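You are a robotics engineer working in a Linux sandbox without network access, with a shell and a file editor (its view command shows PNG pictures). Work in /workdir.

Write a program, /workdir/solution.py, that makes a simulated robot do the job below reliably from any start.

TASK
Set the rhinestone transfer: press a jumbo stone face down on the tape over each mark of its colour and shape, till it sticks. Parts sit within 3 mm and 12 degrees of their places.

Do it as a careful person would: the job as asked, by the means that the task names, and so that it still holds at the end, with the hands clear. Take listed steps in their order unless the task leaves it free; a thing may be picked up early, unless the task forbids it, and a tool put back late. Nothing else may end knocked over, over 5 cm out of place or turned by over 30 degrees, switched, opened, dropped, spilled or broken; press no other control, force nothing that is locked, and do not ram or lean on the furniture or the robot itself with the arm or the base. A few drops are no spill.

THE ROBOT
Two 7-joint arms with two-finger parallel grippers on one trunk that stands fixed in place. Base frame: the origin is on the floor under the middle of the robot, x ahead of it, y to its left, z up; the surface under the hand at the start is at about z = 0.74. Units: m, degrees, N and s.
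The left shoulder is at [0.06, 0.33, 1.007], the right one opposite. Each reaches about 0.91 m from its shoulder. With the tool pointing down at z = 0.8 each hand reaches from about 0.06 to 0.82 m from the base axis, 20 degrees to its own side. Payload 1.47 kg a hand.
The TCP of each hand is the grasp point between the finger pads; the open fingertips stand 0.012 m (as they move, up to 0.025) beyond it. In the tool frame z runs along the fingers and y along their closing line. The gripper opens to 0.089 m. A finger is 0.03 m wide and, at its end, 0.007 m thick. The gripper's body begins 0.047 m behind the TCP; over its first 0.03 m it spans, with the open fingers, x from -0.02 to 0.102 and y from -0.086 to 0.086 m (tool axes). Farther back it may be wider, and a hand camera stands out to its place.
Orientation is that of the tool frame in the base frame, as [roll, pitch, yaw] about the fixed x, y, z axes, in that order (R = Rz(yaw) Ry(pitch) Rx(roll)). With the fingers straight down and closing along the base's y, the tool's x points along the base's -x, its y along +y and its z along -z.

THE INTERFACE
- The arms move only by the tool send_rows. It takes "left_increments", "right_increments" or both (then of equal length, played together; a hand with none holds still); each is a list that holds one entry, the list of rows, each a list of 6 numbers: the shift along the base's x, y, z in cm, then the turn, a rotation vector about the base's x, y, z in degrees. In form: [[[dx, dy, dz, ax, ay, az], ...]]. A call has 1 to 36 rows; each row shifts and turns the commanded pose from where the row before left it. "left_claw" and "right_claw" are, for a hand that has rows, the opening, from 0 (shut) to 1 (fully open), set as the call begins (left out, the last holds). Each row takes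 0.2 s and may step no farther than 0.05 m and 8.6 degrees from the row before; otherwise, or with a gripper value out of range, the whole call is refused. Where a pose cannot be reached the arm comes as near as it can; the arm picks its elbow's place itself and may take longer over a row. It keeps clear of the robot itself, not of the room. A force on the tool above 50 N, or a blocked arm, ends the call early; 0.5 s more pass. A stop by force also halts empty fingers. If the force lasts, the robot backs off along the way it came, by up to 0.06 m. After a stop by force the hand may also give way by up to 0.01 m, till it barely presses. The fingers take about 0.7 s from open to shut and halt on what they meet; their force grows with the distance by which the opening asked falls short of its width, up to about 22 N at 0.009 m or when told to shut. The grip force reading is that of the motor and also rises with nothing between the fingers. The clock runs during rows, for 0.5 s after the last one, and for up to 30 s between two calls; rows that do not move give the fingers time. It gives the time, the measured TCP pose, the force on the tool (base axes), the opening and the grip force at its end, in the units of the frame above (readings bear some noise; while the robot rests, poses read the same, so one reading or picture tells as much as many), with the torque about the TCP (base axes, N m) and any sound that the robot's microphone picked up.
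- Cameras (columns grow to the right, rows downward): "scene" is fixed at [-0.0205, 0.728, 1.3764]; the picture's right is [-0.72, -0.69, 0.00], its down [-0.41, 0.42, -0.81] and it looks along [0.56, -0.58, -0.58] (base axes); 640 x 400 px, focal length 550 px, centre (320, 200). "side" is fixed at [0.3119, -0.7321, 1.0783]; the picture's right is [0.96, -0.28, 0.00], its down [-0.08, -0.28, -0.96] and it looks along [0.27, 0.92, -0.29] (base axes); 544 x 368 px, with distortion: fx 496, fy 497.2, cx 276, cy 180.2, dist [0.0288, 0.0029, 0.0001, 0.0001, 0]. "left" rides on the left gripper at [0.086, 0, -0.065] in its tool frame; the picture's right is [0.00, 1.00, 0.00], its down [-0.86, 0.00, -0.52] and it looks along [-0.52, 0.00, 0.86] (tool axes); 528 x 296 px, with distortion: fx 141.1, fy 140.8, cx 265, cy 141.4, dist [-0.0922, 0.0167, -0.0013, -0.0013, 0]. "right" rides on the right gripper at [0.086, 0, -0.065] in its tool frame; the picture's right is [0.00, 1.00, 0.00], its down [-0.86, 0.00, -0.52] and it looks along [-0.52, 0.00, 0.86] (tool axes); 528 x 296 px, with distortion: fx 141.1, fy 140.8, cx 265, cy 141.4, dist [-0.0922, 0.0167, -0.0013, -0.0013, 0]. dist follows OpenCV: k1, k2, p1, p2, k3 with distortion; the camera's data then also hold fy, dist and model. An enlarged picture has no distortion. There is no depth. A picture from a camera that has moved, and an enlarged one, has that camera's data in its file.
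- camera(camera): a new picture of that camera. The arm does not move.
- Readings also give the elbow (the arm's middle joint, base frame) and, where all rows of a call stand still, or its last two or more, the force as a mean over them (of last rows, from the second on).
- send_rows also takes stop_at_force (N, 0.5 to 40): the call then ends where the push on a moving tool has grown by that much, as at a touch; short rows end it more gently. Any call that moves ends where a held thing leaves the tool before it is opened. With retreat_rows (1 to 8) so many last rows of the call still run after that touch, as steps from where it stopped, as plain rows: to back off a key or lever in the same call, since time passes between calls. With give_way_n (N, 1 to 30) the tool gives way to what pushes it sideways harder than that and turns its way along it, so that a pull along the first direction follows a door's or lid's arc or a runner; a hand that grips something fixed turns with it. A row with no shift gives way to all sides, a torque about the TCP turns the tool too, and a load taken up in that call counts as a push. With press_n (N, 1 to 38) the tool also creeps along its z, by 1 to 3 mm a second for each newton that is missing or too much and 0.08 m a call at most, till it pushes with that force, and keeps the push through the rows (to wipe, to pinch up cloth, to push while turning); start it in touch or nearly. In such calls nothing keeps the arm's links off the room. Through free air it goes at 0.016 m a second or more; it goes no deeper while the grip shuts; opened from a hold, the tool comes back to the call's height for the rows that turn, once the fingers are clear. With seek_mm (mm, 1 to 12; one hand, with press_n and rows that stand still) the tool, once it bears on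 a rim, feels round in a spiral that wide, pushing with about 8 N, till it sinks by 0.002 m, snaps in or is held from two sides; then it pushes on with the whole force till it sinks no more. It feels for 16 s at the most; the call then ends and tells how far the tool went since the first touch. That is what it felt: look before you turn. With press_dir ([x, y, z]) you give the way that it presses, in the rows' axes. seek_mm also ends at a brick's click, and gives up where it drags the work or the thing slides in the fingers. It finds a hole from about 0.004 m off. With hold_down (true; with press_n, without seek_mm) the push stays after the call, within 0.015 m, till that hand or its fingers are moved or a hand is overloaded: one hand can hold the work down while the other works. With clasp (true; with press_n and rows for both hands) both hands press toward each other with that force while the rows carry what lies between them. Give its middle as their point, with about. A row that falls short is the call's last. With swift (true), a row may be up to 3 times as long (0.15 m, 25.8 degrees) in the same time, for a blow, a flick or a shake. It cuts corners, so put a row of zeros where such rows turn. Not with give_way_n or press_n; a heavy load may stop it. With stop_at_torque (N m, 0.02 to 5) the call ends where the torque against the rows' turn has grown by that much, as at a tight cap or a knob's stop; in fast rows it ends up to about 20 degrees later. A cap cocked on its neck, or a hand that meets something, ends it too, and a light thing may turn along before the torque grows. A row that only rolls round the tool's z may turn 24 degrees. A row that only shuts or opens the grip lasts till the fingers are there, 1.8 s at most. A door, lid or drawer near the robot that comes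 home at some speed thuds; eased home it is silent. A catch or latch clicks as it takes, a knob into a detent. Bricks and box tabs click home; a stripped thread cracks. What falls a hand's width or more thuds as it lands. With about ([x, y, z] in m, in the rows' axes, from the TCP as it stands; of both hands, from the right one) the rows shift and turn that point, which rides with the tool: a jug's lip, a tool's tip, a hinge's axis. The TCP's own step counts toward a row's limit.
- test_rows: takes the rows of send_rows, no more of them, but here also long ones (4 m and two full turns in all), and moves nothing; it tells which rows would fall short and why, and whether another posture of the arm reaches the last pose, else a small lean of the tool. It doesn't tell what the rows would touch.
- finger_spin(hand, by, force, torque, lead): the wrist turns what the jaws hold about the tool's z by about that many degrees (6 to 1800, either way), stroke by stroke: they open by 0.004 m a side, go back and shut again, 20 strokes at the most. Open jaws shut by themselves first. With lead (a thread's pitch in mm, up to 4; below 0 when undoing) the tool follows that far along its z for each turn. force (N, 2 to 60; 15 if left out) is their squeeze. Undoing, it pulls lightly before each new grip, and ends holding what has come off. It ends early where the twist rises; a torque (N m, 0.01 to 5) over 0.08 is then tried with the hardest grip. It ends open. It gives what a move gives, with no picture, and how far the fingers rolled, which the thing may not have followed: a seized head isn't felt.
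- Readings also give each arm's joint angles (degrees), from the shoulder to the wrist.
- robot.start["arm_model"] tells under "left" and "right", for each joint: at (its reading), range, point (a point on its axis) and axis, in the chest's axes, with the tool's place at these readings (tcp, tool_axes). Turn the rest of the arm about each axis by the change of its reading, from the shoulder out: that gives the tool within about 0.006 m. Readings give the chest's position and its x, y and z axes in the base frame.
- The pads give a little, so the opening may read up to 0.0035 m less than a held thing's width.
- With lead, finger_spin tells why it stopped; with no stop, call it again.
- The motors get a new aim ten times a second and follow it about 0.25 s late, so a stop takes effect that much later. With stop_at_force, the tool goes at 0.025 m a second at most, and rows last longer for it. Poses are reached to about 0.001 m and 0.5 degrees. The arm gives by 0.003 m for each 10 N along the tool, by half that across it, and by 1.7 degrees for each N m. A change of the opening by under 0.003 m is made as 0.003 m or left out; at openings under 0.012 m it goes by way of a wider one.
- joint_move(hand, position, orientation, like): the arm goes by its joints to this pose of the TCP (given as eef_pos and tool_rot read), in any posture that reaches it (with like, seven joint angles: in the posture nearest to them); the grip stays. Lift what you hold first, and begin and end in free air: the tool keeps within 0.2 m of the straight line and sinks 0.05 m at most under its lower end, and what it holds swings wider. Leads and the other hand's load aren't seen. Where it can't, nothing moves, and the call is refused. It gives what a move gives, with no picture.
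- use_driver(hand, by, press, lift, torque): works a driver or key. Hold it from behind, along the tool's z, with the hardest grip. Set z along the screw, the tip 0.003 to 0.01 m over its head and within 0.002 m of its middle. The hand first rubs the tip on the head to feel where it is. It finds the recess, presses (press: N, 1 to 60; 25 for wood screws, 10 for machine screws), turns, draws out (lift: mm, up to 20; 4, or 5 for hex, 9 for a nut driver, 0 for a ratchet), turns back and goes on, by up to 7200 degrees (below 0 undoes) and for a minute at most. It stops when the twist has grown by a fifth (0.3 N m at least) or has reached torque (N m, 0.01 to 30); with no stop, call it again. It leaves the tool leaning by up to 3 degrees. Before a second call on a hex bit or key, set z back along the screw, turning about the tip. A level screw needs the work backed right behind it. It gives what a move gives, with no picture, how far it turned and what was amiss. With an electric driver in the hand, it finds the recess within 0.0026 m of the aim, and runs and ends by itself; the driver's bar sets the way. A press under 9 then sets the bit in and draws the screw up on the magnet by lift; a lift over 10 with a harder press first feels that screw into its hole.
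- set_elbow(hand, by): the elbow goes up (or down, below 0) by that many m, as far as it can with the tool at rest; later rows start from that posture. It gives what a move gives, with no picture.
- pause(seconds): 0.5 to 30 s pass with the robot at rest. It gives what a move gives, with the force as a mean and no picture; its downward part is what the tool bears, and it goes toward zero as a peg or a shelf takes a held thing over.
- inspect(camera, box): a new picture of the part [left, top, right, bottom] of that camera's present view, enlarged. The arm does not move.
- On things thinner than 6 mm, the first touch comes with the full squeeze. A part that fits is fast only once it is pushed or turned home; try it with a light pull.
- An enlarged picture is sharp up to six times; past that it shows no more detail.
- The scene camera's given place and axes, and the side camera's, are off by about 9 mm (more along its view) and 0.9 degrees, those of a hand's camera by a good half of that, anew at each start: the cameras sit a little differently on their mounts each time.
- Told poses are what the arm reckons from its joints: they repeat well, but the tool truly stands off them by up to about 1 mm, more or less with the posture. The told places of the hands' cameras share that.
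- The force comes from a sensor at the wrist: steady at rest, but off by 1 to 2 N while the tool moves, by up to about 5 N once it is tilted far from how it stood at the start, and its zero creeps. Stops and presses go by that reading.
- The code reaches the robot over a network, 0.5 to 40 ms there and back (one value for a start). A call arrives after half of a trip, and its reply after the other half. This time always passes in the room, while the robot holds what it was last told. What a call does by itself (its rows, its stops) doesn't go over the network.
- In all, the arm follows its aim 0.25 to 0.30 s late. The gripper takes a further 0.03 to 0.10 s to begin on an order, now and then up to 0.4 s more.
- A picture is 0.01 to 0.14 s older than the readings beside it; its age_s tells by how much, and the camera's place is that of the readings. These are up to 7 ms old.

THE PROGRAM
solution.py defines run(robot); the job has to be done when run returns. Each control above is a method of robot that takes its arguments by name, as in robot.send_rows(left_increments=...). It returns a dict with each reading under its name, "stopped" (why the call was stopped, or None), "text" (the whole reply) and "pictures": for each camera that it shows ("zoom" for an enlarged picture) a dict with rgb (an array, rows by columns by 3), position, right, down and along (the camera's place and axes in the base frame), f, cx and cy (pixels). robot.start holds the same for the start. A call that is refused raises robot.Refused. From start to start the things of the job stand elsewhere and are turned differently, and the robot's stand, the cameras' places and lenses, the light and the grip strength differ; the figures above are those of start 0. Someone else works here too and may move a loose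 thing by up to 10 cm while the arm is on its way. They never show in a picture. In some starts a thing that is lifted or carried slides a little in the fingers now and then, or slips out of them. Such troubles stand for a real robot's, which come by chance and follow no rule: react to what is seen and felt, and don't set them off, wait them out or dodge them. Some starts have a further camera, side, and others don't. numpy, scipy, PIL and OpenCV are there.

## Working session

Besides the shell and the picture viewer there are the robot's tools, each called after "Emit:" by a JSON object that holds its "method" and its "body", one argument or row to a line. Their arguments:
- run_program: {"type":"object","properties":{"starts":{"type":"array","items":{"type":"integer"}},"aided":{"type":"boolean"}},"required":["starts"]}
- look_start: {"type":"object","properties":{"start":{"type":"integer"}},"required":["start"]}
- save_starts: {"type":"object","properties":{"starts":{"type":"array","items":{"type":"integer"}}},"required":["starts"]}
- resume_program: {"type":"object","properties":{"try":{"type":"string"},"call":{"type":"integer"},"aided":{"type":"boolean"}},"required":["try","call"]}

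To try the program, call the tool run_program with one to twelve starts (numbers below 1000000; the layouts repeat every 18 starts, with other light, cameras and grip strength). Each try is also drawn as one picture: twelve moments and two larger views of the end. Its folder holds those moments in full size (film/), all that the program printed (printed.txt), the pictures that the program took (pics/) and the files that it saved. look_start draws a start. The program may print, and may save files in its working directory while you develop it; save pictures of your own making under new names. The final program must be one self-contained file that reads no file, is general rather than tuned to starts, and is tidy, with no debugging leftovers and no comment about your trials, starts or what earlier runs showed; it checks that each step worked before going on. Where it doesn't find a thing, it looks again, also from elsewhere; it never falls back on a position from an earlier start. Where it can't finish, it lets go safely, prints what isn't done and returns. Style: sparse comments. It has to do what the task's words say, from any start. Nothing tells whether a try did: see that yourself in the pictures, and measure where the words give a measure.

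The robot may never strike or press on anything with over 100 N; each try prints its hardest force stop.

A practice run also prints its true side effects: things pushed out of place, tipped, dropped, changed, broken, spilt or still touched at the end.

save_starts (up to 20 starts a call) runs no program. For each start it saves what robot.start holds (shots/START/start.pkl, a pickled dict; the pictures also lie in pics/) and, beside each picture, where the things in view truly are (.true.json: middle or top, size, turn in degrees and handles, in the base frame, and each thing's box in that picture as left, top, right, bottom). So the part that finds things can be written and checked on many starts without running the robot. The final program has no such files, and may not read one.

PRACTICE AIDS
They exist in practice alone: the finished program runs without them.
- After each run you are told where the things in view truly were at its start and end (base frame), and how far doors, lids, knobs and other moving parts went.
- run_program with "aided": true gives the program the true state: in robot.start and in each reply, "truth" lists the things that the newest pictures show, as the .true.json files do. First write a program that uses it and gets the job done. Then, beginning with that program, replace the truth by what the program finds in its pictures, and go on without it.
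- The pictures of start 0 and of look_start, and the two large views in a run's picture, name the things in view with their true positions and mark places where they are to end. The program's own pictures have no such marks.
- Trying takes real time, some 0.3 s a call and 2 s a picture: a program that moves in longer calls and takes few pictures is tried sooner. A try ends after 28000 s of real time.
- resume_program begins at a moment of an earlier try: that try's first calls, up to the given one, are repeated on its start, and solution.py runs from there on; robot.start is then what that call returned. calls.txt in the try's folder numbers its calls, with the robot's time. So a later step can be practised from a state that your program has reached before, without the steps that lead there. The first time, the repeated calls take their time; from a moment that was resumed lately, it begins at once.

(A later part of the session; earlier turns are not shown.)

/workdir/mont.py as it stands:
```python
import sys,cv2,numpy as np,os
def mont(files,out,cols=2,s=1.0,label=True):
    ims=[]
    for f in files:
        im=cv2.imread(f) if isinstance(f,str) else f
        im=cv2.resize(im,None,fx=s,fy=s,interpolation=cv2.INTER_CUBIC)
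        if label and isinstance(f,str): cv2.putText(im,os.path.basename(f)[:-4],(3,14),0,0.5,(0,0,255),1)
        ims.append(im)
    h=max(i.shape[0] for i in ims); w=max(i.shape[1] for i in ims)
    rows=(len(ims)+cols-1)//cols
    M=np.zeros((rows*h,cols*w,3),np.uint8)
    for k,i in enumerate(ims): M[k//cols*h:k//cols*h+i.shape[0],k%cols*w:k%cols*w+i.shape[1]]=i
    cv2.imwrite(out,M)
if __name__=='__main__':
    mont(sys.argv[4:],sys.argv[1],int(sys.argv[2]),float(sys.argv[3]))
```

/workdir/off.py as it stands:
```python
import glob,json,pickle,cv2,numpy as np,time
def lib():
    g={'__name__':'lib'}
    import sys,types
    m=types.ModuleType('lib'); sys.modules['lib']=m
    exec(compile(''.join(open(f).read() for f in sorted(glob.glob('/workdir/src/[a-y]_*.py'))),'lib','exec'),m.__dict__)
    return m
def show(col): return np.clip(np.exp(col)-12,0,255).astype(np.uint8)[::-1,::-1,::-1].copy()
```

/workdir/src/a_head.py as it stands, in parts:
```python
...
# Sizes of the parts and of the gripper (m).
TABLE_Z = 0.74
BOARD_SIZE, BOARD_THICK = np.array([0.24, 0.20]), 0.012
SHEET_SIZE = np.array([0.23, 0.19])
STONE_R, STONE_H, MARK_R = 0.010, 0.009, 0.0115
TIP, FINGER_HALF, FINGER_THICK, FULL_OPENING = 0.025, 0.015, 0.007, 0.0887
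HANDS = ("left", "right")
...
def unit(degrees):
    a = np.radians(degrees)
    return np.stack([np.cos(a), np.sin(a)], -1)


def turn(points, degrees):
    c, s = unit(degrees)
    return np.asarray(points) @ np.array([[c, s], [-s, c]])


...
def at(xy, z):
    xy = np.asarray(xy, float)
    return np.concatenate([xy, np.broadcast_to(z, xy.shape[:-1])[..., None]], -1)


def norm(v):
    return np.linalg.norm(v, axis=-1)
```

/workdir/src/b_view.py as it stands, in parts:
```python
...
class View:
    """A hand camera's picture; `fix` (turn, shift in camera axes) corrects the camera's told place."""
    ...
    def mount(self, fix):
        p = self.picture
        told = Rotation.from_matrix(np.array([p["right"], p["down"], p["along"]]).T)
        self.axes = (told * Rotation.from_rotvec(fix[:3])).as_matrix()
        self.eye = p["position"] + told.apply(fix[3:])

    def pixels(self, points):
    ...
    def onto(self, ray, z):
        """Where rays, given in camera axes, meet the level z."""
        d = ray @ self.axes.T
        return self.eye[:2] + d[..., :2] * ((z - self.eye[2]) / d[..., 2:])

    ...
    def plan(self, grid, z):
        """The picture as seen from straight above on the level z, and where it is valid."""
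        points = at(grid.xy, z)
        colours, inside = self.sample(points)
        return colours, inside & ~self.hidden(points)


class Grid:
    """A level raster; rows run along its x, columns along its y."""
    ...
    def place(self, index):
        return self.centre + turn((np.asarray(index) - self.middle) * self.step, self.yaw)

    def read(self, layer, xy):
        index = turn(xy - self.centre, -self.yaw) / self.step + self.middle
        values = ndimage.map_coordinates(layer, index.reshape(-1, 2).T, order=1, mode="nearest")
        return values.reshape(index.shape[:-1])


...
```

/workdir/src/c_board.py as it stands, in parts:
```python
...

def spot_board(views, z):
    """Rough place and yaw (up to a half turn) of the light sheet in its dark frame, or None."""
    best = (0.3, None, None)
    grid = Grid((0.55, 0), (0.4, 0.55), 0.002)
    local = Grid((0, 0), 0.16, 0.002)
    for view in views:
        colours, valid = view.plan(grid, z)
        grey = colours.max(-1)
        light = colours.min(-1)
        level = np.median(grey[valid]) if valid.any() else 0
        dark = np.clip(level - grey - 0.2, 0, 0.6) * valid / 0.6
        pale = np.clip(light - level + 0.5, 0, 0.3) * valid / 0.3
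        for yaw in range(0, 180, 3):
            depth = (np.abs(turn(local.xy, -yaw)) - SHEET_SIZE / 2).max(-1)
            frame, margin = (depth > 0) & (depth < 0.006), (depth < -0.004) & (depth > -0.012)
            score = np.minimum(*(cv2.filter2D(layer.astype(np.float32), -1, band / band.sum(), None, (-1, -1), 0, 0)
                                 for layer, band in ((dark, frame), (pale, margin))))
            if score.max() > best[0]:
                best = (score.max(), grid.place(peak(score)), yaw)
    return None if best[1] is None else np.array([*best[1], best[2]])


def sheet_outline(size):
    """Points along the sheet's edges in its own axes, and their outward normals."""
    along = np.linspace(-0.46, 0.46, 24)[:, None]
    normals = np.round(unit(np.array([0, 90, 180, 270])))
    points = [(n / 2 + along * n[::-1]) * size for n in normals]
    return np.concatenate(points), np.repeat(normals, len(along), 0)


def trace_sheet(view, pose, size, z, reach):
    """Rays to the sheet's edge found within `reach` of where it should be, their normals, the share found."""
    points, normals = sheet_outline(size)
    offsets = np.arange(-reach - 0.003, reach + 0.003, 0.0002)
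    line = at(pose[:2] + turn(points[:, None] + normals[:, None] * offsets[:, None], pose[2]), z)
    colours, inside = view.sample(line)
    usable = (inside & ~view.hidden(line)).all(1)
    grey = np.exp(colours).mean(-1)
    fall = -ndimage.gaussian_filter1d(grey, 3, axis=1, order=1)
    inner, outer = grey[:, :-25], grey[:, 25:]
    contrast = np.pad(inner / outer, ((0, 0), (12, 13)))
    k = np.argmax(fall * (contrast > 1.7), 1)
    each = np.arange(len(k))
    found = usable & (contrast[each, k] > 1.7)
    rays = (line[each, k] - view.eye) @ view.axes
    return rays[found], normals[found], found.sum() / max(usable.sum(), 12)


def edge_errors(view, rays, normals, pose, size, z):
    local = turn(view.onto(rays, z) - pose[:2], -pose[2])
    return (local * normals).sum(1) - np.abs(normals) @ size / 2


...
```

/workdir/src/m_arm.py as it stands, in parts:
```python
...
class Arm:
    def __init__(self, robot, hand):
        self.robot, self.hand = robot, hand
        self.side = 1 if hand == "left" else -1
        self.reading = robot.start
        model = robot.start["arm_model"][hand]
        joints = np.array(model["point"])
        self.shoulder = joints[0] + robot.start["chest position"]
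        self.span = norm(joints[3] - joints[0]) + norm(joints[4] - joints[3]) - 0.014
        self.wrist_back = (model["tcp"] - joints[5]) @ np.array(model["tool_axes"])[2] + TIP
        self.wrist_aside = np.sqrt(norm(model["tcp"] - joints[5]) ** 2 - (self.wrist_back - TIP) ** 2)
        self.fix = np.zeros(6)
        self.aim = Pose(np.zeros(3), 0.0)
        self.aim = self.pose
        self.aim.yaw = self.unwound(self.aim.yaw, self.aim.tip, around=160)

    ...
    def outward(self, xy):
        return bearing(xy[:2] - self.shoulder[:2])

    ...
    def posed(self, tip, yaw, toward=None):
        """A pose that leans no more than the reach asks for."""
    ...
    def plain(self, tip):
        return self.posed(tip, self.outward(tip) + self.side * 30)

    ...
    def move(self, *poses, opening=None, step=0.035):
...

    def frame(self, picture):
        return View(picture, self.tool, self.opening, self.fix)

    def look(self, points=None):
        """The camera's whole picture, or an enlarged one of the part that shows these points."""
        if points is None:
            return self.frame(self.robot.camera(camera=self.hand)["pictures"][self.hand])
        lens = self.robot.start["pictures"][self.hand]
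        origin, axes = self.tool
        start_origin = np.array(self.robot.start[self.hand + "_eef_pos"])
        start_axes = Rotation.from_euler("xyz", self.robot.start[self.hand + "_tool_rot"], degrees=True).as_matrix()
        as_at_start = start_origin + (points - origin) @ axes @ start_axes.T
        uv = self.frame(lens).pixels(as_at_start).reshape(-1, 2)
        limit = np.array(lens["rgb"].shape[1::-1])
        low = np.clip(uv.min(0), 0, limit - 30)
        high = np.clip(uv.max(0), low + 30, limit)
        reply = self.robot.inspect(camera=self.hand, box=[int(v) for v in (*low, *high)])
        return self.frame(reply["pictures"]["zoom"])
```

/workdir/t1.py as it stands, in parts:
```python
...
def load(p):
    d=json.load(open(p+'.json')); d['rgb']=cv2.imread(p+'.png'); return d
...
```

View /workdir/v/a.png

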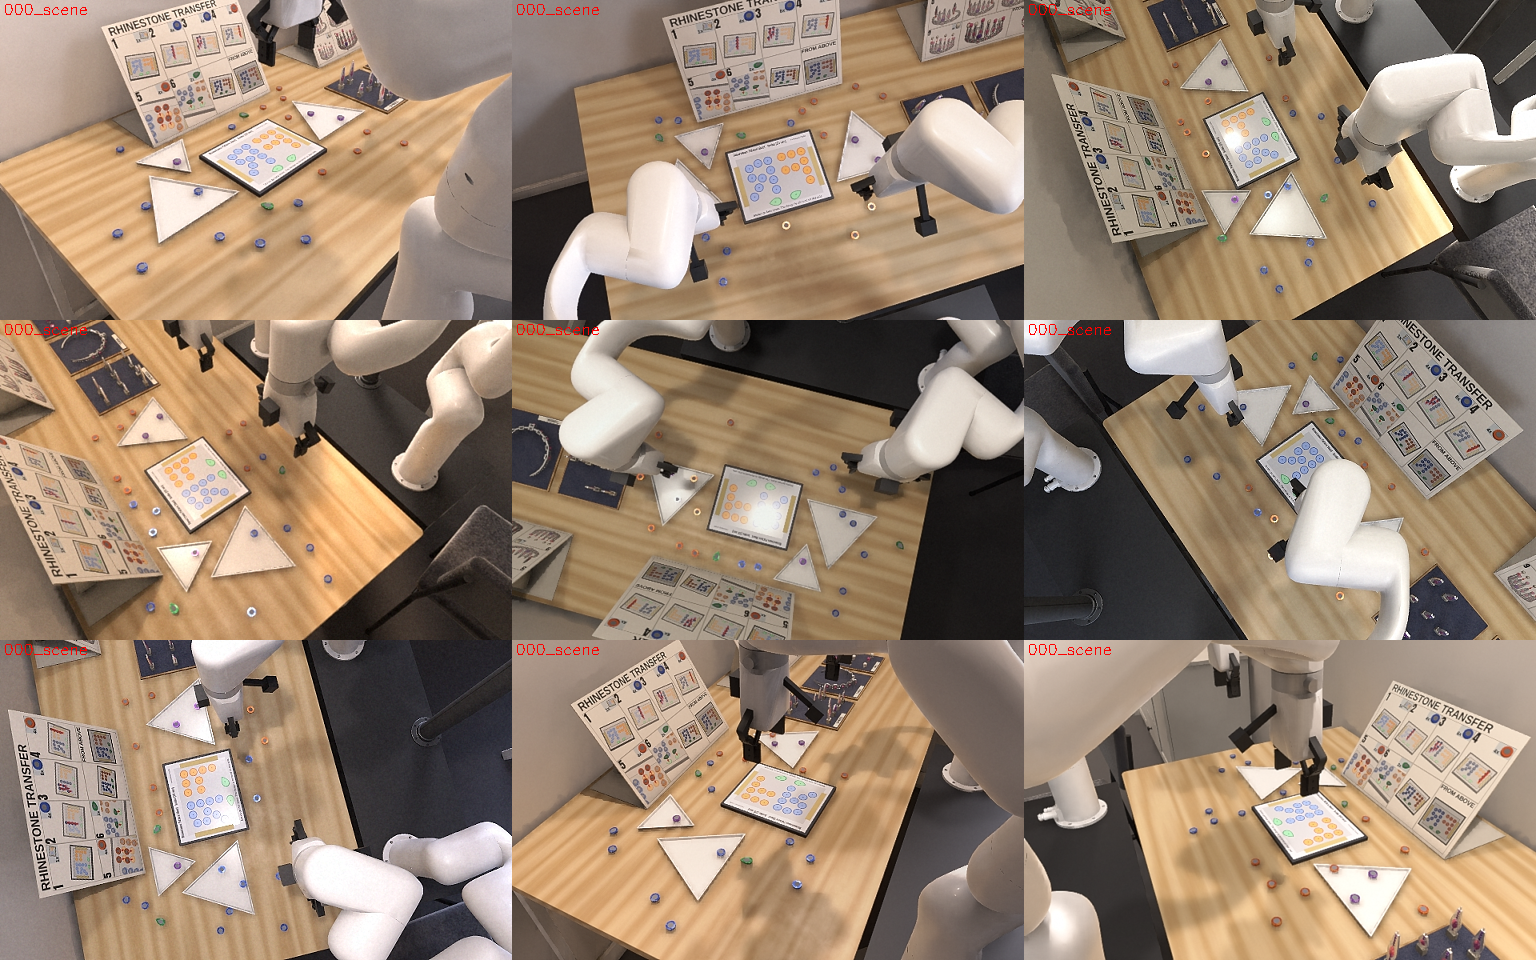

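View /workdir/v/b.png

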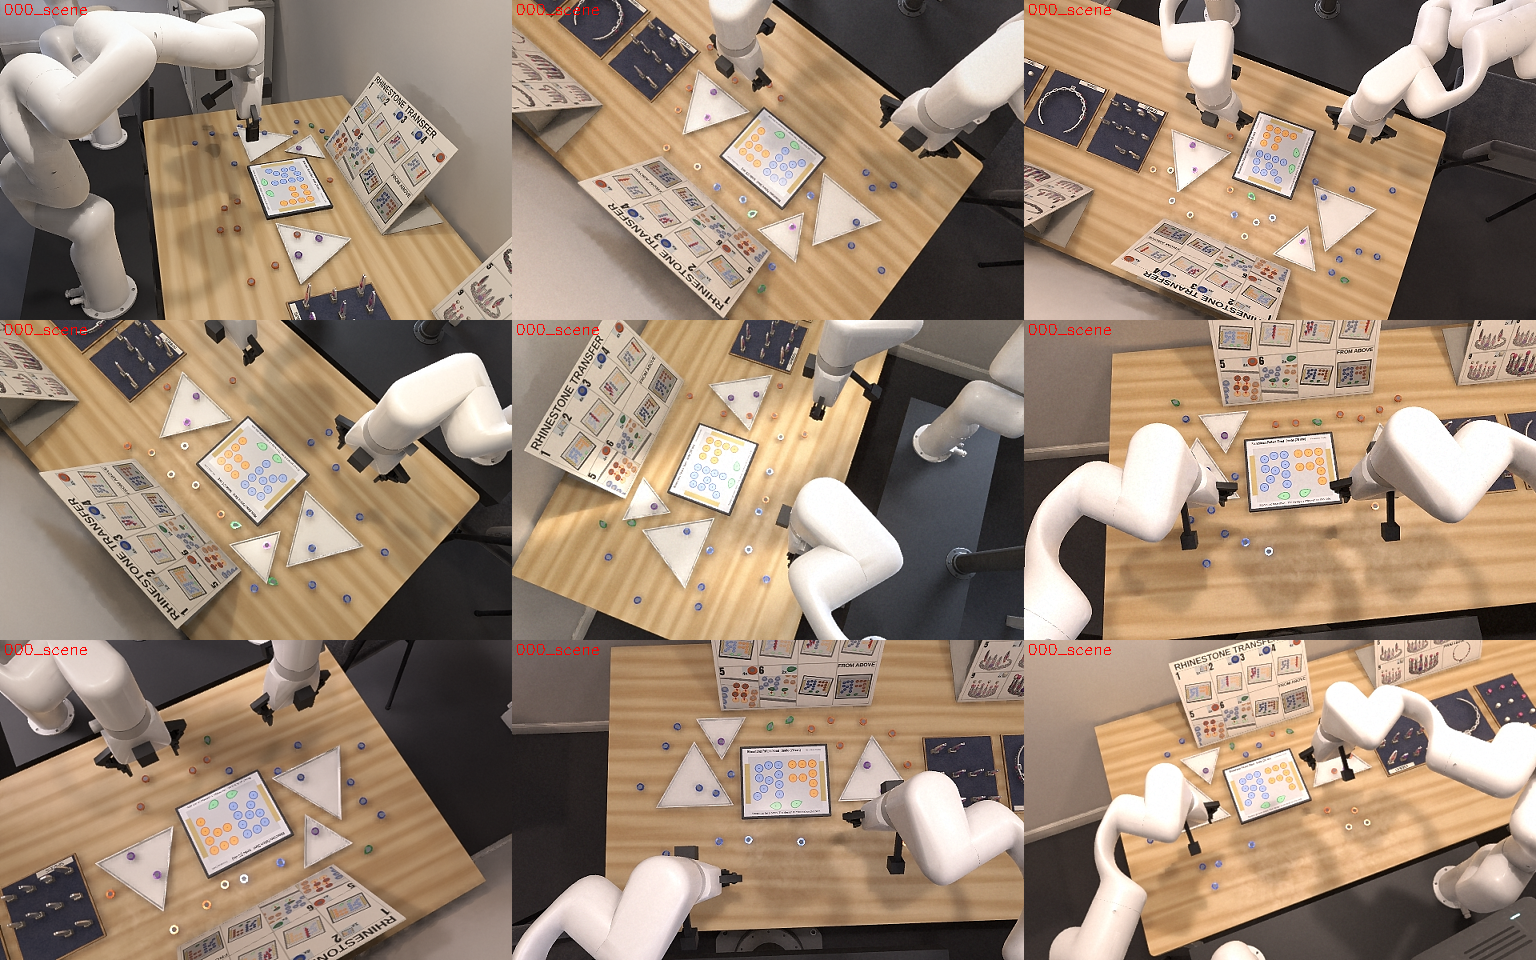

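```bash
cd /workdir; python3 mont.py v/m0.png 3 1 runs/002_start0/pics/0{05,06,08,09,10,13,14,15,18,19}*.png; cat runs/002_start0/pics/006_zoom.json; cat runs/002_start0/pics/005_left.json; python3 - <<E
import pickle
s=pickle.load(open('shots/0/start.pkl','rb'))
print(s.keys()); print(s['arm_model']['left']); print({k:v for k,v in s['pictures']['left'].items() if k!='rgb'})
E
```

```text
{"position": [0.4637, 0.0843, 0.965], "right": [0.0009, 1.0, 0.0002], "down": [0.8553, -0.0009, 0.5181], "along": [0.5181, -0.0003, -0.8553], "f": 222.5, "cx": 262.9, "cy": 213.8, "age_s": 0.122}{"position": [0.4637, 0.0843, 0.965], "right": [0.0009, 1.0, 0.0003], "down": [0.8554, -0.0009, 0.518], "along": [0.5181, -0.0003, -0.8554], "f": 141.1, "cx": 265.0, "cy": 141.4, "fy": 140.8, "dist": [-0.0922, 0.0167, -0.0013, -0.0013, 0], "model": "radial", "age_s": 0.102}dict_keys(['stopped', 'text', 't', 'left_eef_pos', 'left_tool_rot', 'left_wrist_force', 'left_ft_torque', 'left_opening', 'left_gripper_force', 'left_joint angles', 'left_elbow', 'right_eef_pos', 'right_tool_rot', 'right_wrist_force', 'right_ft_torque', 'right_opening', 'right_gripper_force', 'right_joint angles', 'right_elbow', 'chest position', 'chest axes', 'pictures', 'arm_model'])
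{'at': [63.92, -24.09, -34.73, 116.07, -13.55, 84.27, -147.02], 'range': [[-175.0, 175.0], [-116.0, 118.0], [-175.0, 175.0], [-3.0, 181.0], [-175.0, 175.0], [-95.0, 178.0], [-175.0, 175.0]], 'point': [[0.06, 0.33, 0.0], [0.06, 0.33, 0.0], [0.0074, 0.4374, 0.2675], [0.0516, 0.4152, 0.2851], [0.3537, 0.2408, 0.3259], [0.3537, 0.2408, 0.3259], [0.4175, 0.1995, 0.2289]], 'axis': [[0.0, 0.0, -1.0], [0.8982, 0.4396, 0.0], [0.1795, -0.3667, -0.9129], [0.5096, 0.8284, -0.2325], [-0.8348, 0.5415, 0.0997], [0.5442, 0.8389, 0.0006], [-0.0004, -0.0004, 1.0]], 'slides': [False, False, False, False, False, False, False], 'tcp': [0.4175, 0.1996, 0.0791], 'tool_axes': [[-1.0, -0.0002, -0.0004], [-0.0002, 1.0, 0.0004], [0.0004, 0.0004, -1.0]]}
{'position': array([0.3314, 0.1992, 1.1507]), 'right': array([9.e-04, 1.e+00, 4.e-04]), 'down': array([ 0.8554, -0.0009,  0.518 ]), 'along': array([ 5.180e-01, -2.000e-04, -8.554e-01]), 'f': 141.1, 'cx': 265.0, 'cy': 141.4, 'fy': 140.8, 'dist': array([-0.0922,  0.0167, -0.0013, -0.0013,  0.    ]), 'model': 'radial', 'age_s': 0.111}
```

View /workdir/v/m0.png

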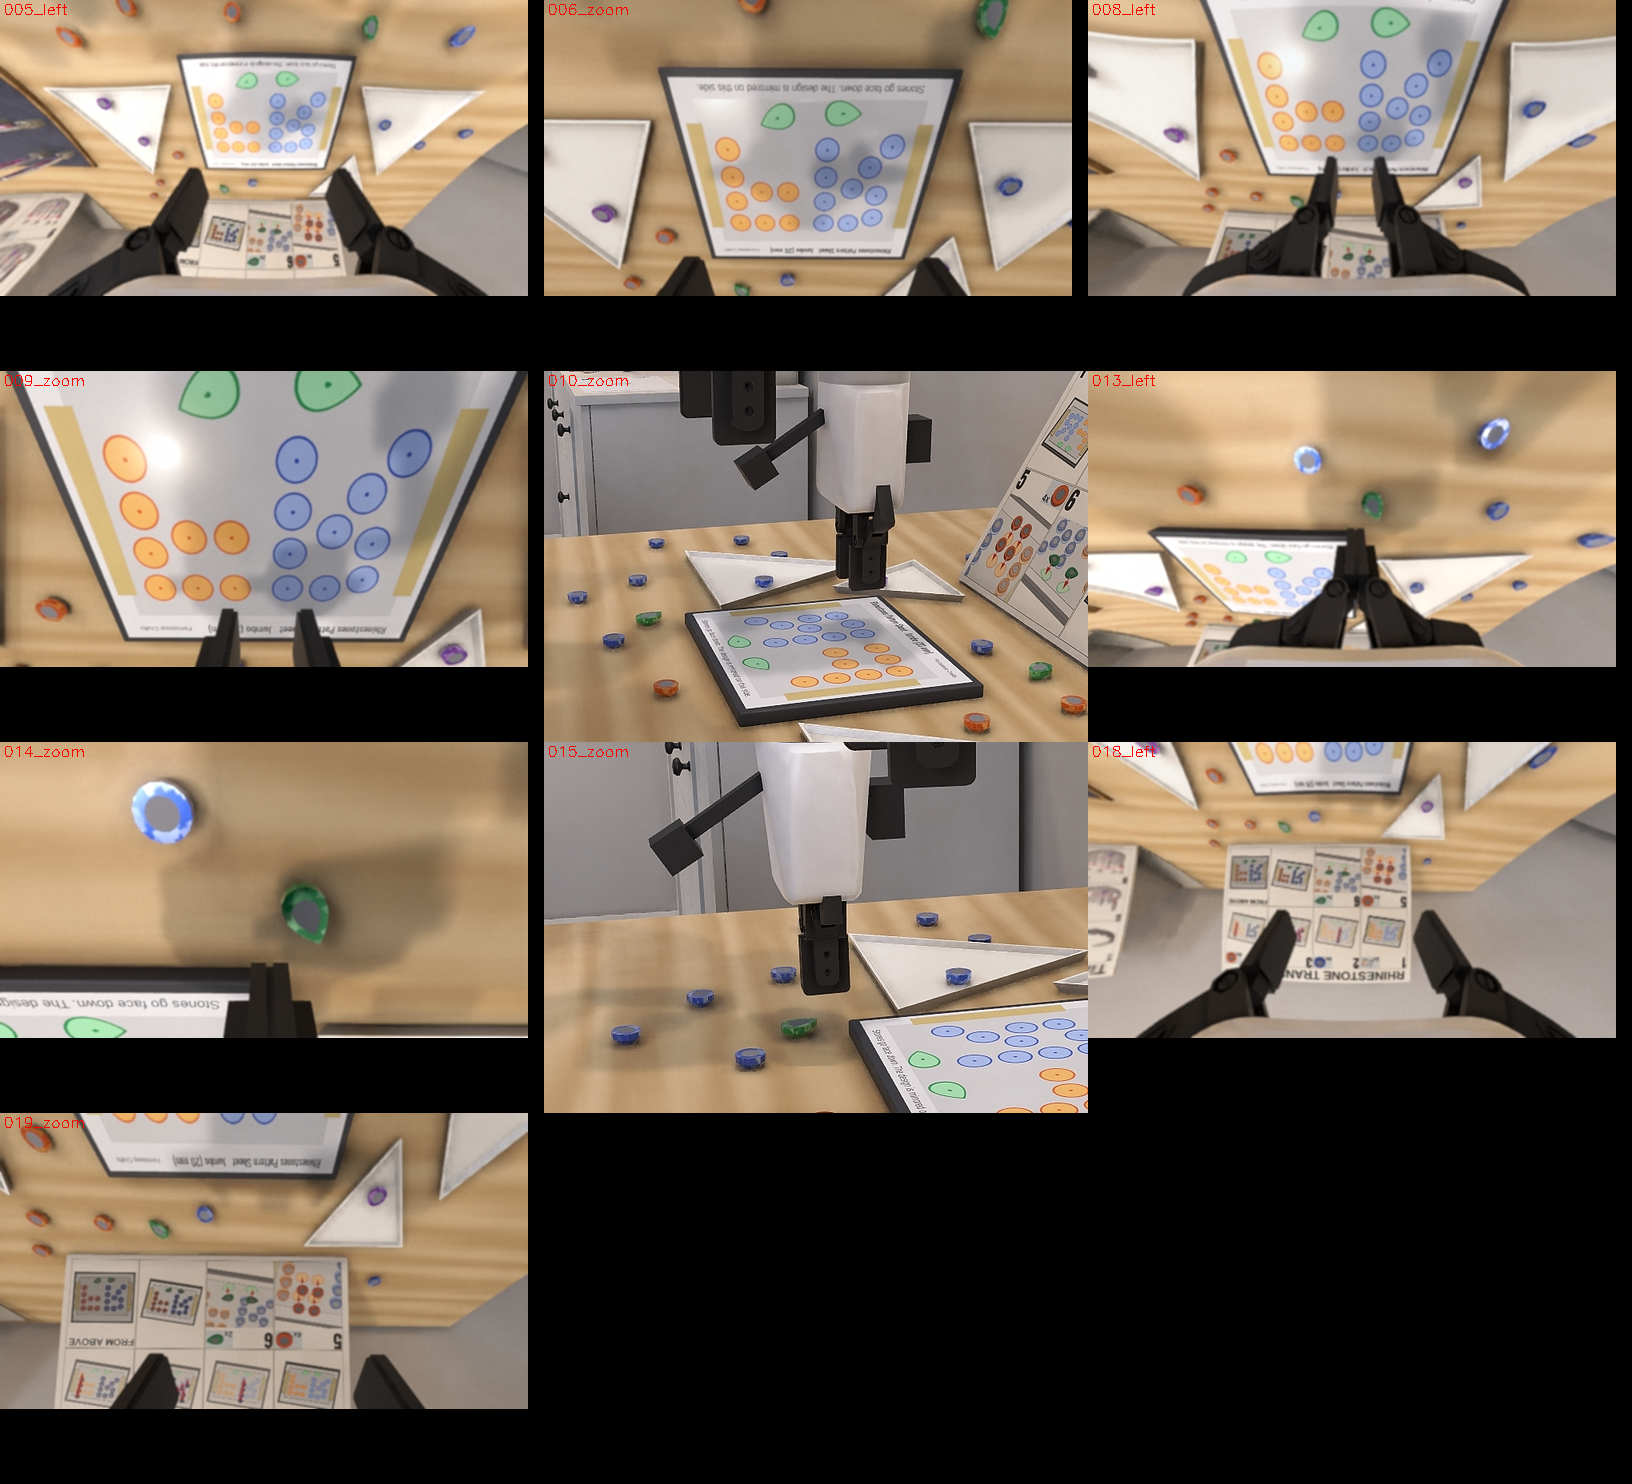

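```bash
cd /workdir; df -h . | tail -1; python3 - <<E
import json,numpy as np
for s in range(18):
    t=json.load(open(f'shots/{s}/pics/000_scene.true.json'))['things'][0]
    c=np.array(t['centre'][:2]); a=np.radians(t['yaw'])
    R=np.array([[np.cos(a),-np.sin(a)],[np.sin(a),np.cos(a)]])
    P=np.array([(-16.5,44.7),(-16.5,17.5),(-16.5,-9.8),(-16.5,-37),(-43.7,45),(-69.8,37.8),(-70,10.4),(-44,2.6),(-59,-19.9),(-77,-39.8),(21.8,45),(49.2,45),(76.3,45),(76.3,17.5),(76.3,-9.8),(76.3,-37),(21.8,6.2),(49.2,6.2),(-29,-68.5),(27.7,-65)])/1000
    W=c+P@R.T
    dl=np.linalg.norm(W-[0.06,0.33],axis=1); dr=np.linalg.norm(W-[0.06,-0.33],axis=1)
    print(s,c,t['yaw'],'blueL %.3f blueR %.3f orL %.3f orR %.3f grL %.3f grR %.3f best %.3f'%(dl[:10].max(),dr[:10].max(),dl[10:18].max(),dr[10:18].max(),dl[18:].max(),dr[18:].max(),np.minimum(dl,dr).max()))
E
cat runs/011_start0/calls.txt | head -5; ls runs/011_start0/pics | head
```

```text
/dev/vda        252G  1.5G   80G   2% /
0 [0.565 0.085] -90.0 blueL 0.595 blueR 0.728 orL 0.637 orR 0.676 grL 0.518 grR 0.623 best 0.637
1 [ 0.565 -0.065] -90.0 blueL 0.667 blueR 0.638 orL 0.724 orR 0.601 grL 0.610 grR 0.526 best 0.633
2 [ 0.565 -0.065] -90.0 blueL 0.667 blueR 0.638 orL 0.724 orR 0.601 grL 0.610 grR 0.526 best 0.633
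3 [ 0.565 -0.015] -90.0 blueL 0.640 blueR 0.665 orL 0.693 orR 0.623 grL 0.577 grR 0.556 best 0.640
4 [ 0.565 -0.115] -90.0 blueL 0.697 blueR 0.613 orL 0.758 orR 0.583 grL 0.646 grR 0.500 best 0.613
5 [ 0.565 -0.065] -90.0 blueL 0.667 blueR 0.638 orL 0.724 orR 0.601 grL 0.610 grR 0.526 best 0.633
6 [0.565 0.035] -90.0 blueL 0.616 blueR 0.695 orL 0.664 orR 0.648 grL 0.546 grR 0.588 best 0.635
7 [ 0.489 -0.032] -2.0 blueL 0.573 blueR 0.538 orL 0.644 orR 0.610 grL 0.624 grR 0.510 best 0.599
8 [0.565 0.035] -90.0 blueL 0.616 blueR 0.695 orL 0.664 orR 0.648 grL 0.546 grR 0.588 best 0.635
9 [ 0.587 -0.064] -90.0 blueL 0.685 blueR 0.657 orL 0.741 orR 0.622 grL 0.626 grR 0.545 best 0.651
10 [ 0.565 -0.015] -90.0 blueL 0.640 blueR 0.665 orL 0.693 orR 0.623 grL 0.577 grR 0.556 best 0.640
11 [0.458 0.025] -178.0 blueL 0.580 blueR 0.618 orL 0.515 orR 0.513 grL 0.486 grR 0.600 best 0.568
12 [ 0.565 -0.065] -90.0 blueL 0.667 blueR 0.638 orL 0.724 orR 0.601 grL 0.610 grR 0.526 best 0.633
13 [ 0.665 -0.015] -90.0 blueL 0.728 blueR 0.749 orL 0.775 orR 0.713 grL 0.656 grR 0.637 best 0.728
14 [ 0.565 -0.065] -90.0 blueL 0.667 blueR 0.638 orL 0.724 orR 0.601 grL 0.610 grR 0.526 best 0.633
15 [ 0.565 -0.015] -90.0 blueL 0.640 blueR 0.665 orL 0.693 orR 0.623 grL 0.577 grR 0.556 best 0.640
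16 [ 0.615 -0.065] -90.0 blueL 0.709 blueR 0.681 orL 0.763 orR 0.647 grL 0.647 grR 0.568 best 0.676
17 [0.565 0.085] -90.0 blueL 0.595 blueR 0.728 orL 0.637 orR 0.676 grL 0.518 grR 0.623 best 0.637
1 2.8 s send_rows
2 5.0 s send_rows
3 6.3 s send_rows
4 9.5 s send_rows
5 10.7 s send_rows
035_zoom.json
035_zoom.png
040_scene.json
040_scene.png
050_scene.json
050_scene.png
060_scene.json
060_scene.png
071_scene.json
071_scene.png
```

```bash
cd /workdir; python3 - <<'E'
import re
s=open('src/c_board.py').read()
a=s.index('def spot_board'); b=s.index('def sheet_outline')
s=s[:a]+'''def spot_sheet(view, size):
    """The light sheet in its dark frame: place and yaw (up to a half turn), or None."""
    grid = Grid((0.55, 0), (0.45, 0.6), 0.0015)
    colours, valid = view.plan(grid, BOARD_Z)
    grey = colours.max(-1)
    for limit in np.percentile(grey[valid], 70) - np.array([0.7, 0.5, 0.9, 0.35]):
        light = ((grey > limit) & valid).astype(np.uint8)
        for outline in cv2.findContours(light, cv2.RETR_LIST, cv2.CHAIN_APPROX_SIMPLE)[0]:
            centre, sides, angle = cv2.minAreaRect(outline[..., ::-1].copy())
            if norm(np.sort(sides)[::-1] * grid.step - size) < 0.025:
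                pose = fit_sheet(view, [*grid.place(centre), angle + 90 * (sides[1] > sides[0])], size, 0.012, 0.005)
                if pose is not None:
                    return pose
    return None


'''+s[b:]
s=s.replace('def trace_sheet(view, pose, size, z, reach)','def trace_sheet(view, pose, size, reach)').replace('pose[2]), z)\n    colours, inside','pose[2]), BOARD_Z)\n    colours, inside')
a=s.index('def edge_errors')
s=s[:a]+'''def edge_errors(view, rays, normals, pose, size):
    local = turn(view.onto(rays, BOARD_Z) - pose[:2], -pose[2])
    return (local * normals).sum(1) - np.abs(normals) @ size / 2


def fit_sheet(view, pose, size, reach, tolerance=0.0015):
    """The sheet's pose refined on one picture; None if its edges are not there."""
    pose = start = np.array(pose, float)
    for span in (reach, 2 * tolerance):
        rays, normals, share = trace_sheet(view, pose, size, span)
        if share < 0.5:
            return None
        pose = optimize.least_squares(
            lambda p: np.r_[edge_errors(view, rays, normals, p, size), (p - start) * [0.05, 0.05, 2e-4]] * 1e3,
            pose, loss="soft_l1", f_scale=0.5, x_scale=[1e-3, 1e-3, 0.5]).x
    close = np.abs(edge_errors(view, rays, normals, pose, size)) < tolerance
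    return pose if close.mean() * share > 0.6 else None


def adjust(views, pose, size):
    """The camera's correction, the sheet's pose and size that fit these views, and the worst view's misfit."""
    spread = np.array([0.01] * 3 + [0.005] * 3 + [1, 1, 100, 0.005, 0.005])
    start = guess = np.r_[np.zeros(6), pose, size]

    def errors(p):
        for view in views:
            view.mount(p[:6])
        return [edge_errors(view, *trace[:2], p[6:9], p[9:]) * 1e3 for view, trace in zip(views, traces)]

    for reach in (0.02, 0.005, 0.002):
        traces = [trace_sheet(view, guess[6:9], guess[9:], reach) for view in views]
        guess = optimize.least_squares(lambda p: np.r_[np.concatenate(errors(p)), (p - start) / spread], guess,
                                       loss="cauchy", f_scale=reach * 150, x_scale=np.minimum(spread, 0.01)).x
        misfit = max(np.percentile(np.abs(e), 70) if len(e) > 15 else np.inf for e in errors(guess))
    return guess[:6], guess[6:9], guess[9:], misfit / 1e3
'''
open('src/c_board.py','w').write(s)
s=open('src/a_head.py').read()
s=s.replace('''TABLE_Z = 0.74
BOARD_SIZE, BOARD_THICK = np.array([0.24, 0.20]), 0.012
SHEET_SIZE = np.array([0.23, 0.19])
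''','''TABLE_Z, BOARD_Z = 0.74, 0.752
SHEET_SIZE, FRAME = np.array([0.23, 0.19]), 0.005
''')
open('src/a_head.py','w').write(s)
s=open('src/m_arm.py').read()
a=s.index('    def frame(self')
s=s[:a]+'''    def frame(self, picture):
        return View(picture, self.tool, self.opening, self.fix)

    def whole(self):
        return self.frame(self.robot.camera(camera=self.hand)["pictures"][self.hand])

    def zoom(self, box):
        return self.frame(self.robot.inspect(camera=self.hand, box=[int(v) for v in box])["pictures"]["zoom"])

    def look(self, xy, z, radius):
        """An enlarged picture of what lies within `radius` of a point."""
        origin, axes = self.tool
        points = at(xy + radius * unit(np.arange(0, 360, 30)), z)
        start_origin, start_axes = self.start_tool
        uv = self.frame(self.lens).pixels(start_origin + (points - origin) @ axes @ start_axes.T)
        limit = np.array(self.lens["rgb"].shape[1::-1])
        low = np.clip(uv.min(0), 0, limit - 30)
        return self.zoom([*low, *np.clip(uv.max(0), low + 30, limit)])

    def tiles(self):
        """Four enlarged pictures of what lies under the hand."""
        rows, columns = self.lens["rgb"].shape[:2]
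        return [self.zoom(np.array([u, v, u + 0.32, v + 0.32]) * [columns, rows, columns, rows])
                for u in (0.2, 0.48) for v in (0, 0.27)]
'''
s=s.replace('''        self.fix = np.zeros(6)
''','''        self.lens, self.start_tool, self.fix = robot.start["pictures"][hand], self.tool, np.zeros(6)
''')
open('src/m_arm.py','w').write(s)
E
cat > src/z_dev.py <<'E'


# ================= development only
import pickle as _pickle, time as _time, traceback as _tb
_LOG = []
_TAG = [""]
_frame = Arm.frame
def _logged(self, picture):
    v = _frame(self, picture)
    if picture is not self.lens:
        import sys
        f = sys._getframe(1); names = []
        while f and len(names) < 5: names.append(f.f_code.co_name); f = f.f_back
        _LOG.append(dict(hand=self.hand, tool=v.tool, opening=v.opening, fix=self.fix.copy(), tag=_TAG[0], stack=names, t=self.reading["t"],
                         picture={k: x for k, x in picture.items() if k != "rgb"},
                         png=cv2.imencode(".png", picture["rgb"])[1], truth=self.robot.start.get("truth")))
    return v
Arm.frame = _logged
_run = run
def run(robot):
    try:
        _run(robot)
    except Exception:
        print(_tb.format_exc())
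    finally:
        _pickle.dump(_LOG, open("views.pkl", "wb"))
E
cat > collect.py <<'E'


def run(robot):
    arms = [Arm(robot, h) for h in HANDS]
    truth = robot.start["truth"]
    def park(arm):
        arm.move(replace(arm.aim, tip=at(arm.aim.tip[:2], max(arm.aim.tip[2], 0.95))), arm.plain([0.33, arm.side * 0.45, 1.0]), opening=FULL_OPENING)
    park(arms[1])
    pose = None
    for arm in arms:
        s = arm.side
        _TAG[0] = "survey"
        for xy in ((0.40, 0.42), (0.66, 0.40), (0.64, 0.12), (0.42, 0.10)):
            arm.move(arm.plain([xy[0], s * xy[1], 1.0]))
            print(arm.hand, xy, arm.aim, arm.reading[arm.hand + "_joint angles"])
            arm.tiles()
        _TAG[0] = "spot"
        arm.move(arm.plain([0.5, s * 0.02, 1.0]))
        found = spot_sheet(arm.look(np.array([0.56, 0]), BOARD_Z, 0.25), SHEET_SIZE)
        print("spot", found, truth[0]["centre"], truth[0]["yaw"])
        pose = np.array([*truth[0]["centre"][:2], truth[0]["yaw"]]) if found is None else found
        views = []
        _TAG[0] = "calib"
        for height, swing in ((0.17, 30), (0.17, 90), (0.17, 150), (0.05, 130), (0.05, 40)):
            yaw = arm.outward(pose) + s * swing
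            tip = pose[:2] + unit(yaw) * (0.04 if height < 0.1 else 0)
            arm.move(arm.posed(at(tip, BOARD_Z + height), yaw))
            views.append(arm.look(pose[:2], BOARD_Z, 0.155))
            if height < 0.1:
                views.append(arm.whole())
        fix, p2, size, misfit = adjust(views, pose, SHEET_SIZE)
        print("calib", arm.hand, np.degrees(fix[:3]).round(2), (fix[3:] * 1e3).round(1), p2.round(4), size.round(4), round(misfit * 1e3, 2))
        arm.fix = fix
        _TAG[0] = "close"
        stones = [t for t in truth[1:] if t["centre"][1] * s > 0.0]
        for t in sorted(stones, key=lambda t: t["centre"][1] * s)[::2]:
            xy = np.array(t["centre"][:2])
            try:
                arm.move(replace(arm.aim, tip=at(arm.aim.tip[:2], 0.83)), arm.plain(at(xy - [0.02, 0], 0.83)), opening=0.03)
                arm.look(xy, TABLE_Z + STONE_H, 0.05)
            except Trouble as e:
                print(e)
        park(arm)
E
cat > build.sh <<'E'
#!/bin/bash
# build.sh [extra files]: concatenates the parts into solution.py
cd /workdir; cat src/[a-y]_*.py "$@" > solution.py; python3 -m py_compile solution.py
E
chmod +x build.sh; ./build.sh collect.py src/z_dev.py; sed -i 's/^def show/def views(run):\n    import sys\n    L=sys.modules["lib"]\n    out=[]\n    for d in pickle.load(open(glob.glob(f"\/workdir\/runs\/{run:03d}_*\/views.pkl")[0],"rb")):\n        p=dict(d["picture"]); p["rgb"]=cv2.imdecode(d["png"],1)\n        v=L.View(p,d["tool"],d["opening"],d["fix"]); v.d=d; out.append(v)\n    return out\ndef show/' off.py
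```

```text
(no output)
```

Emit:
{"method": "run_program", "body": {
  "starts": [0],
  "aided": true
}}

```text
start 0: the program ran to its end; ended at 50 s after 67 calls; force stops 0; side effects: none; picture: runs/012_start0/film.png
truly, at the start (base frame, m): pattern board middle [0.565, 0.085, 0.746], turned -90.0 degrees; jumbo orange stone middle [0.422, 0.043, 0.744], turned 66.0 degrees; jumbo orange stone middle [0.765, -0.195, 0.744], turned 132.0 degrees; jumbo orange stone middle [0.635, -0.086, 0.744], turned 88.0 degrees; jumbo orange stone middle [0.72, -0.077, 0.744], turned -96.0 degrees; jumbo orange stone middle [0.348, -0.196, 0.744], turned 41.0 degrees; jumbo orange stone middle [0.412, -0.084, 0.744], turned 87.0 degrees; jumbo orange stone middle [0.715, -0.157, 0.744], turned 136.0 degrees; jumbo orange stone middle [0.443, -0.176, 0.744], turned 71.0 degrees; jumbo blue stone middle [0.609, 0.391, 0.744], turned 7.0 degrees; jumbo blue stone middle [0.317, 0.233, 0.744], turned 140.0 degrees; jumbo blue stone middle [0.394, 0.163, 0.744], turned 104.0 degrees; jumbo blue stone middle [0.438, 0.342, 0.744], turned -88.0 degrees; jumbo blue stone middle [0.48, 0.488, 0.744], turned -2.0 degrees; jumbo blue stone middle [0.372, 0.301, 0.744], turned -106.0 degrees; jumbo blue stone middle [0.565, 0.289, 0.748], turned -15.0 degrees
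truly, at the end (base frame, m): pattern board middle [0.565, 0.085, 0.746], turned -90.0 degrees; jumbo orange stone middle [0.422, 0.043, 0.744], turned 66.0 degrees; jumbo orange stone middle [0.765, -0.195, 0.744], turned 132.0 degrees; jumbo orange stone middle [0.635, -0.086, 0.744], turned 88.0 degrees; jumbo orange stone middle [0.72, -0.077, 0.744], turned -96.0 degrees; jumbo orange stone middle [0.348, -0.196, 0.744], turned 41.0 degrees; jumbo orange stone middle [0.412, -0.084, 0.744], turned 87.0 degrees; jumbo orange stone middle [0.715, -0.157, 0.744], turned 136.0 degrees; jumbo orange stone middle [0.443, -0.176, 0.744], turned 71.0 degrees; jumbo blue stone middle [0.609, 0.391, 0.744], turned 7.0 degrees; jumbo blue stone middle [0.317, 0.233, 0.744], turned 140.0 degrees; jumbo blue stone middle [0.394, 0.163, 0.744], turned 104.0 degrees; jumbo blue stone middle [0.438, 0.342, 0.744], turned -88.0 degrees; jumbo blue stone middle [0.48, 0.488, 0.744], turned -2.0 degrees; jumbo blue stone middle [0.372, 0.301, 0.744], turned -106.0 degrees; jumbo blue stone middle [0.565, 0.289, 0.748], turned -15.0 degrees
left (0.4, 0.42) Pose(tip=array([0.39991998, 0.42000766, 1.00004002]), yaw=np.float64(44.83193454154359), lean=array([-4.93437887e-05, -2.82842210e-02])) [40.5, -36.7, -43.1, 130.1, -24.4, 79.5, -126.7]
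left (0.66, 0.4) Pose(tip=array([0.66004779, 0.40002178, 1.00002002]), yaw=np.float64(36.656863808025065), lean=array([-0.02798801,  0.00408303])) [28.0, 36.8, -54.8, 70.3, 29.3, 87.0, -165.7]
left (0.64, 0.12) Pose(tip=array([0.64005718, 0.12006309, 1.00006003]), yaw=np.float64(10.107482773927051), lean=array([0.03936782, 0.00708339])) [47.9, 36.5, -45.7, 66.2, 25.2, 86.6, -162.9]
left (0.42, 0.1) Pose(tip=array([0.41999786, 0.10008786, 1.00010004]), yaw=np.float64(-2.634030271450057), lean=array([0.0409292 , 0.01802217])) [81.9, -14.5, -44.4, 117.9, -10.8, 72.8, -141.1]
spot [5.59018051e-01 8.85410287e-02 8.94922871e+01] [0.565, 0.085, 0.746] -90.0
calib left [ 0.1  -0.01 -0.34] [-1.7  4.9 10.1] [5.65400e-01 8.44000e-02 8.99168e+01] [0.2274 0.1875] 0.41
right (0.4, 0.42) Pose(tip=array([ 0.40007996, -0.41998766,  1.00012002]), yaw=np.float64(-44.83713815678082), lean=array([-9.87089668e-05,  2.82840918e-02])) [51.6, -43.6, -49.2, 129.0, -31.5, 83.9, -119.8]
right (0.66, 0.4) Pose(tip=array([ 0.66004602, -0.40016955,  1.00012003]), yaw=np.float64(-36.691957411067314), lean=array([-0.03202925,  0.02396094])) [134.5, -41.9, -114.8, 69.3, -37.1, 90.2, -130.5]
right (0.64, 0.12) Pose(tip=array([ 0.64008455, -0.12003422,  1.00006007]), yaw=np.float64(-10.08145847070086), lean=array([0.01041889, 0.05908847])) [163.2, -46.1, -112.2, 64.4, -41.8, 93.0, -130.0]
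right (0.42, 0.1) Pose(tip=array([ 0.42001862, -0.10010536,  1.0000601 ]), yaw=np.float64(2.575874857104593), lean=array([ 0.04268024, -0.05812385])) [112.3, -31.0, -65.1, 116.5, -28.8, 79.3, -126.0]
spot [5.66272408e-01 7.83490730e-02 9.02763378e+01] [0.565, 0.085, 0.746] -90.0
Traceback (most recent call last):
  File "solution.py", line 432, in run
    _run(robot)
    ~~~~^^^^^^^
  File "solution.py", line 394, in run
    arm.move(arm.posed(at(tip, BOARD_Z + height), yaw))
    ~~~~~~~~^^^^^^^^^^^^^^^^^^^^^^^^^^^^^^^^^^^^^^^^^^^
  File "solution.py", line 332, in move
    raise Trouble(f"the {self.hand} arm did not get to {goal.tip.round(3)}")
<run_path>.Trouble: the right arm did not get to [0.566 0.078 0.922]
```

```bash
cd /workdir; tail -8 runs/012_start0/calls.txt; python3 - <<'E'
from off import *
from mont import mont
L=lib(); V=views(12)
print([(v.d['tag'],v.d['hand']) for v in V][14:30])
mont([v.picture['rgb'][...,::-1].copy() for v in V[8:28]],'v/m0.png',4,0.75)
print(V[0].picture['f'],V[0].picture['rgb'].shape)
E
```

```text
60 46.6 s send_rows
61 46.6 s inspect
62 46.7 s inspect
63 46.7 s inspect
64 46.7 s inspect
65 48.3 s send_rows
66 48.3 s inspect
67 49.8 s send_rows
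[('survey', 'left'), ('survey', 'left'), ('spot', 'left'), ('calib', 'left'), ('calib', 'left'), ('calib', 'left'), ('calib', 'left'), ('calib', 'left'), ('calib', 'left'), ('calib', 'left'), ('close', 'left'), ('close', 'left'), ('close', 'left'), ('close', 'left'), ('survey', 'right'), ('survey', 'right')]
371.5 (296, 528, 3)
```

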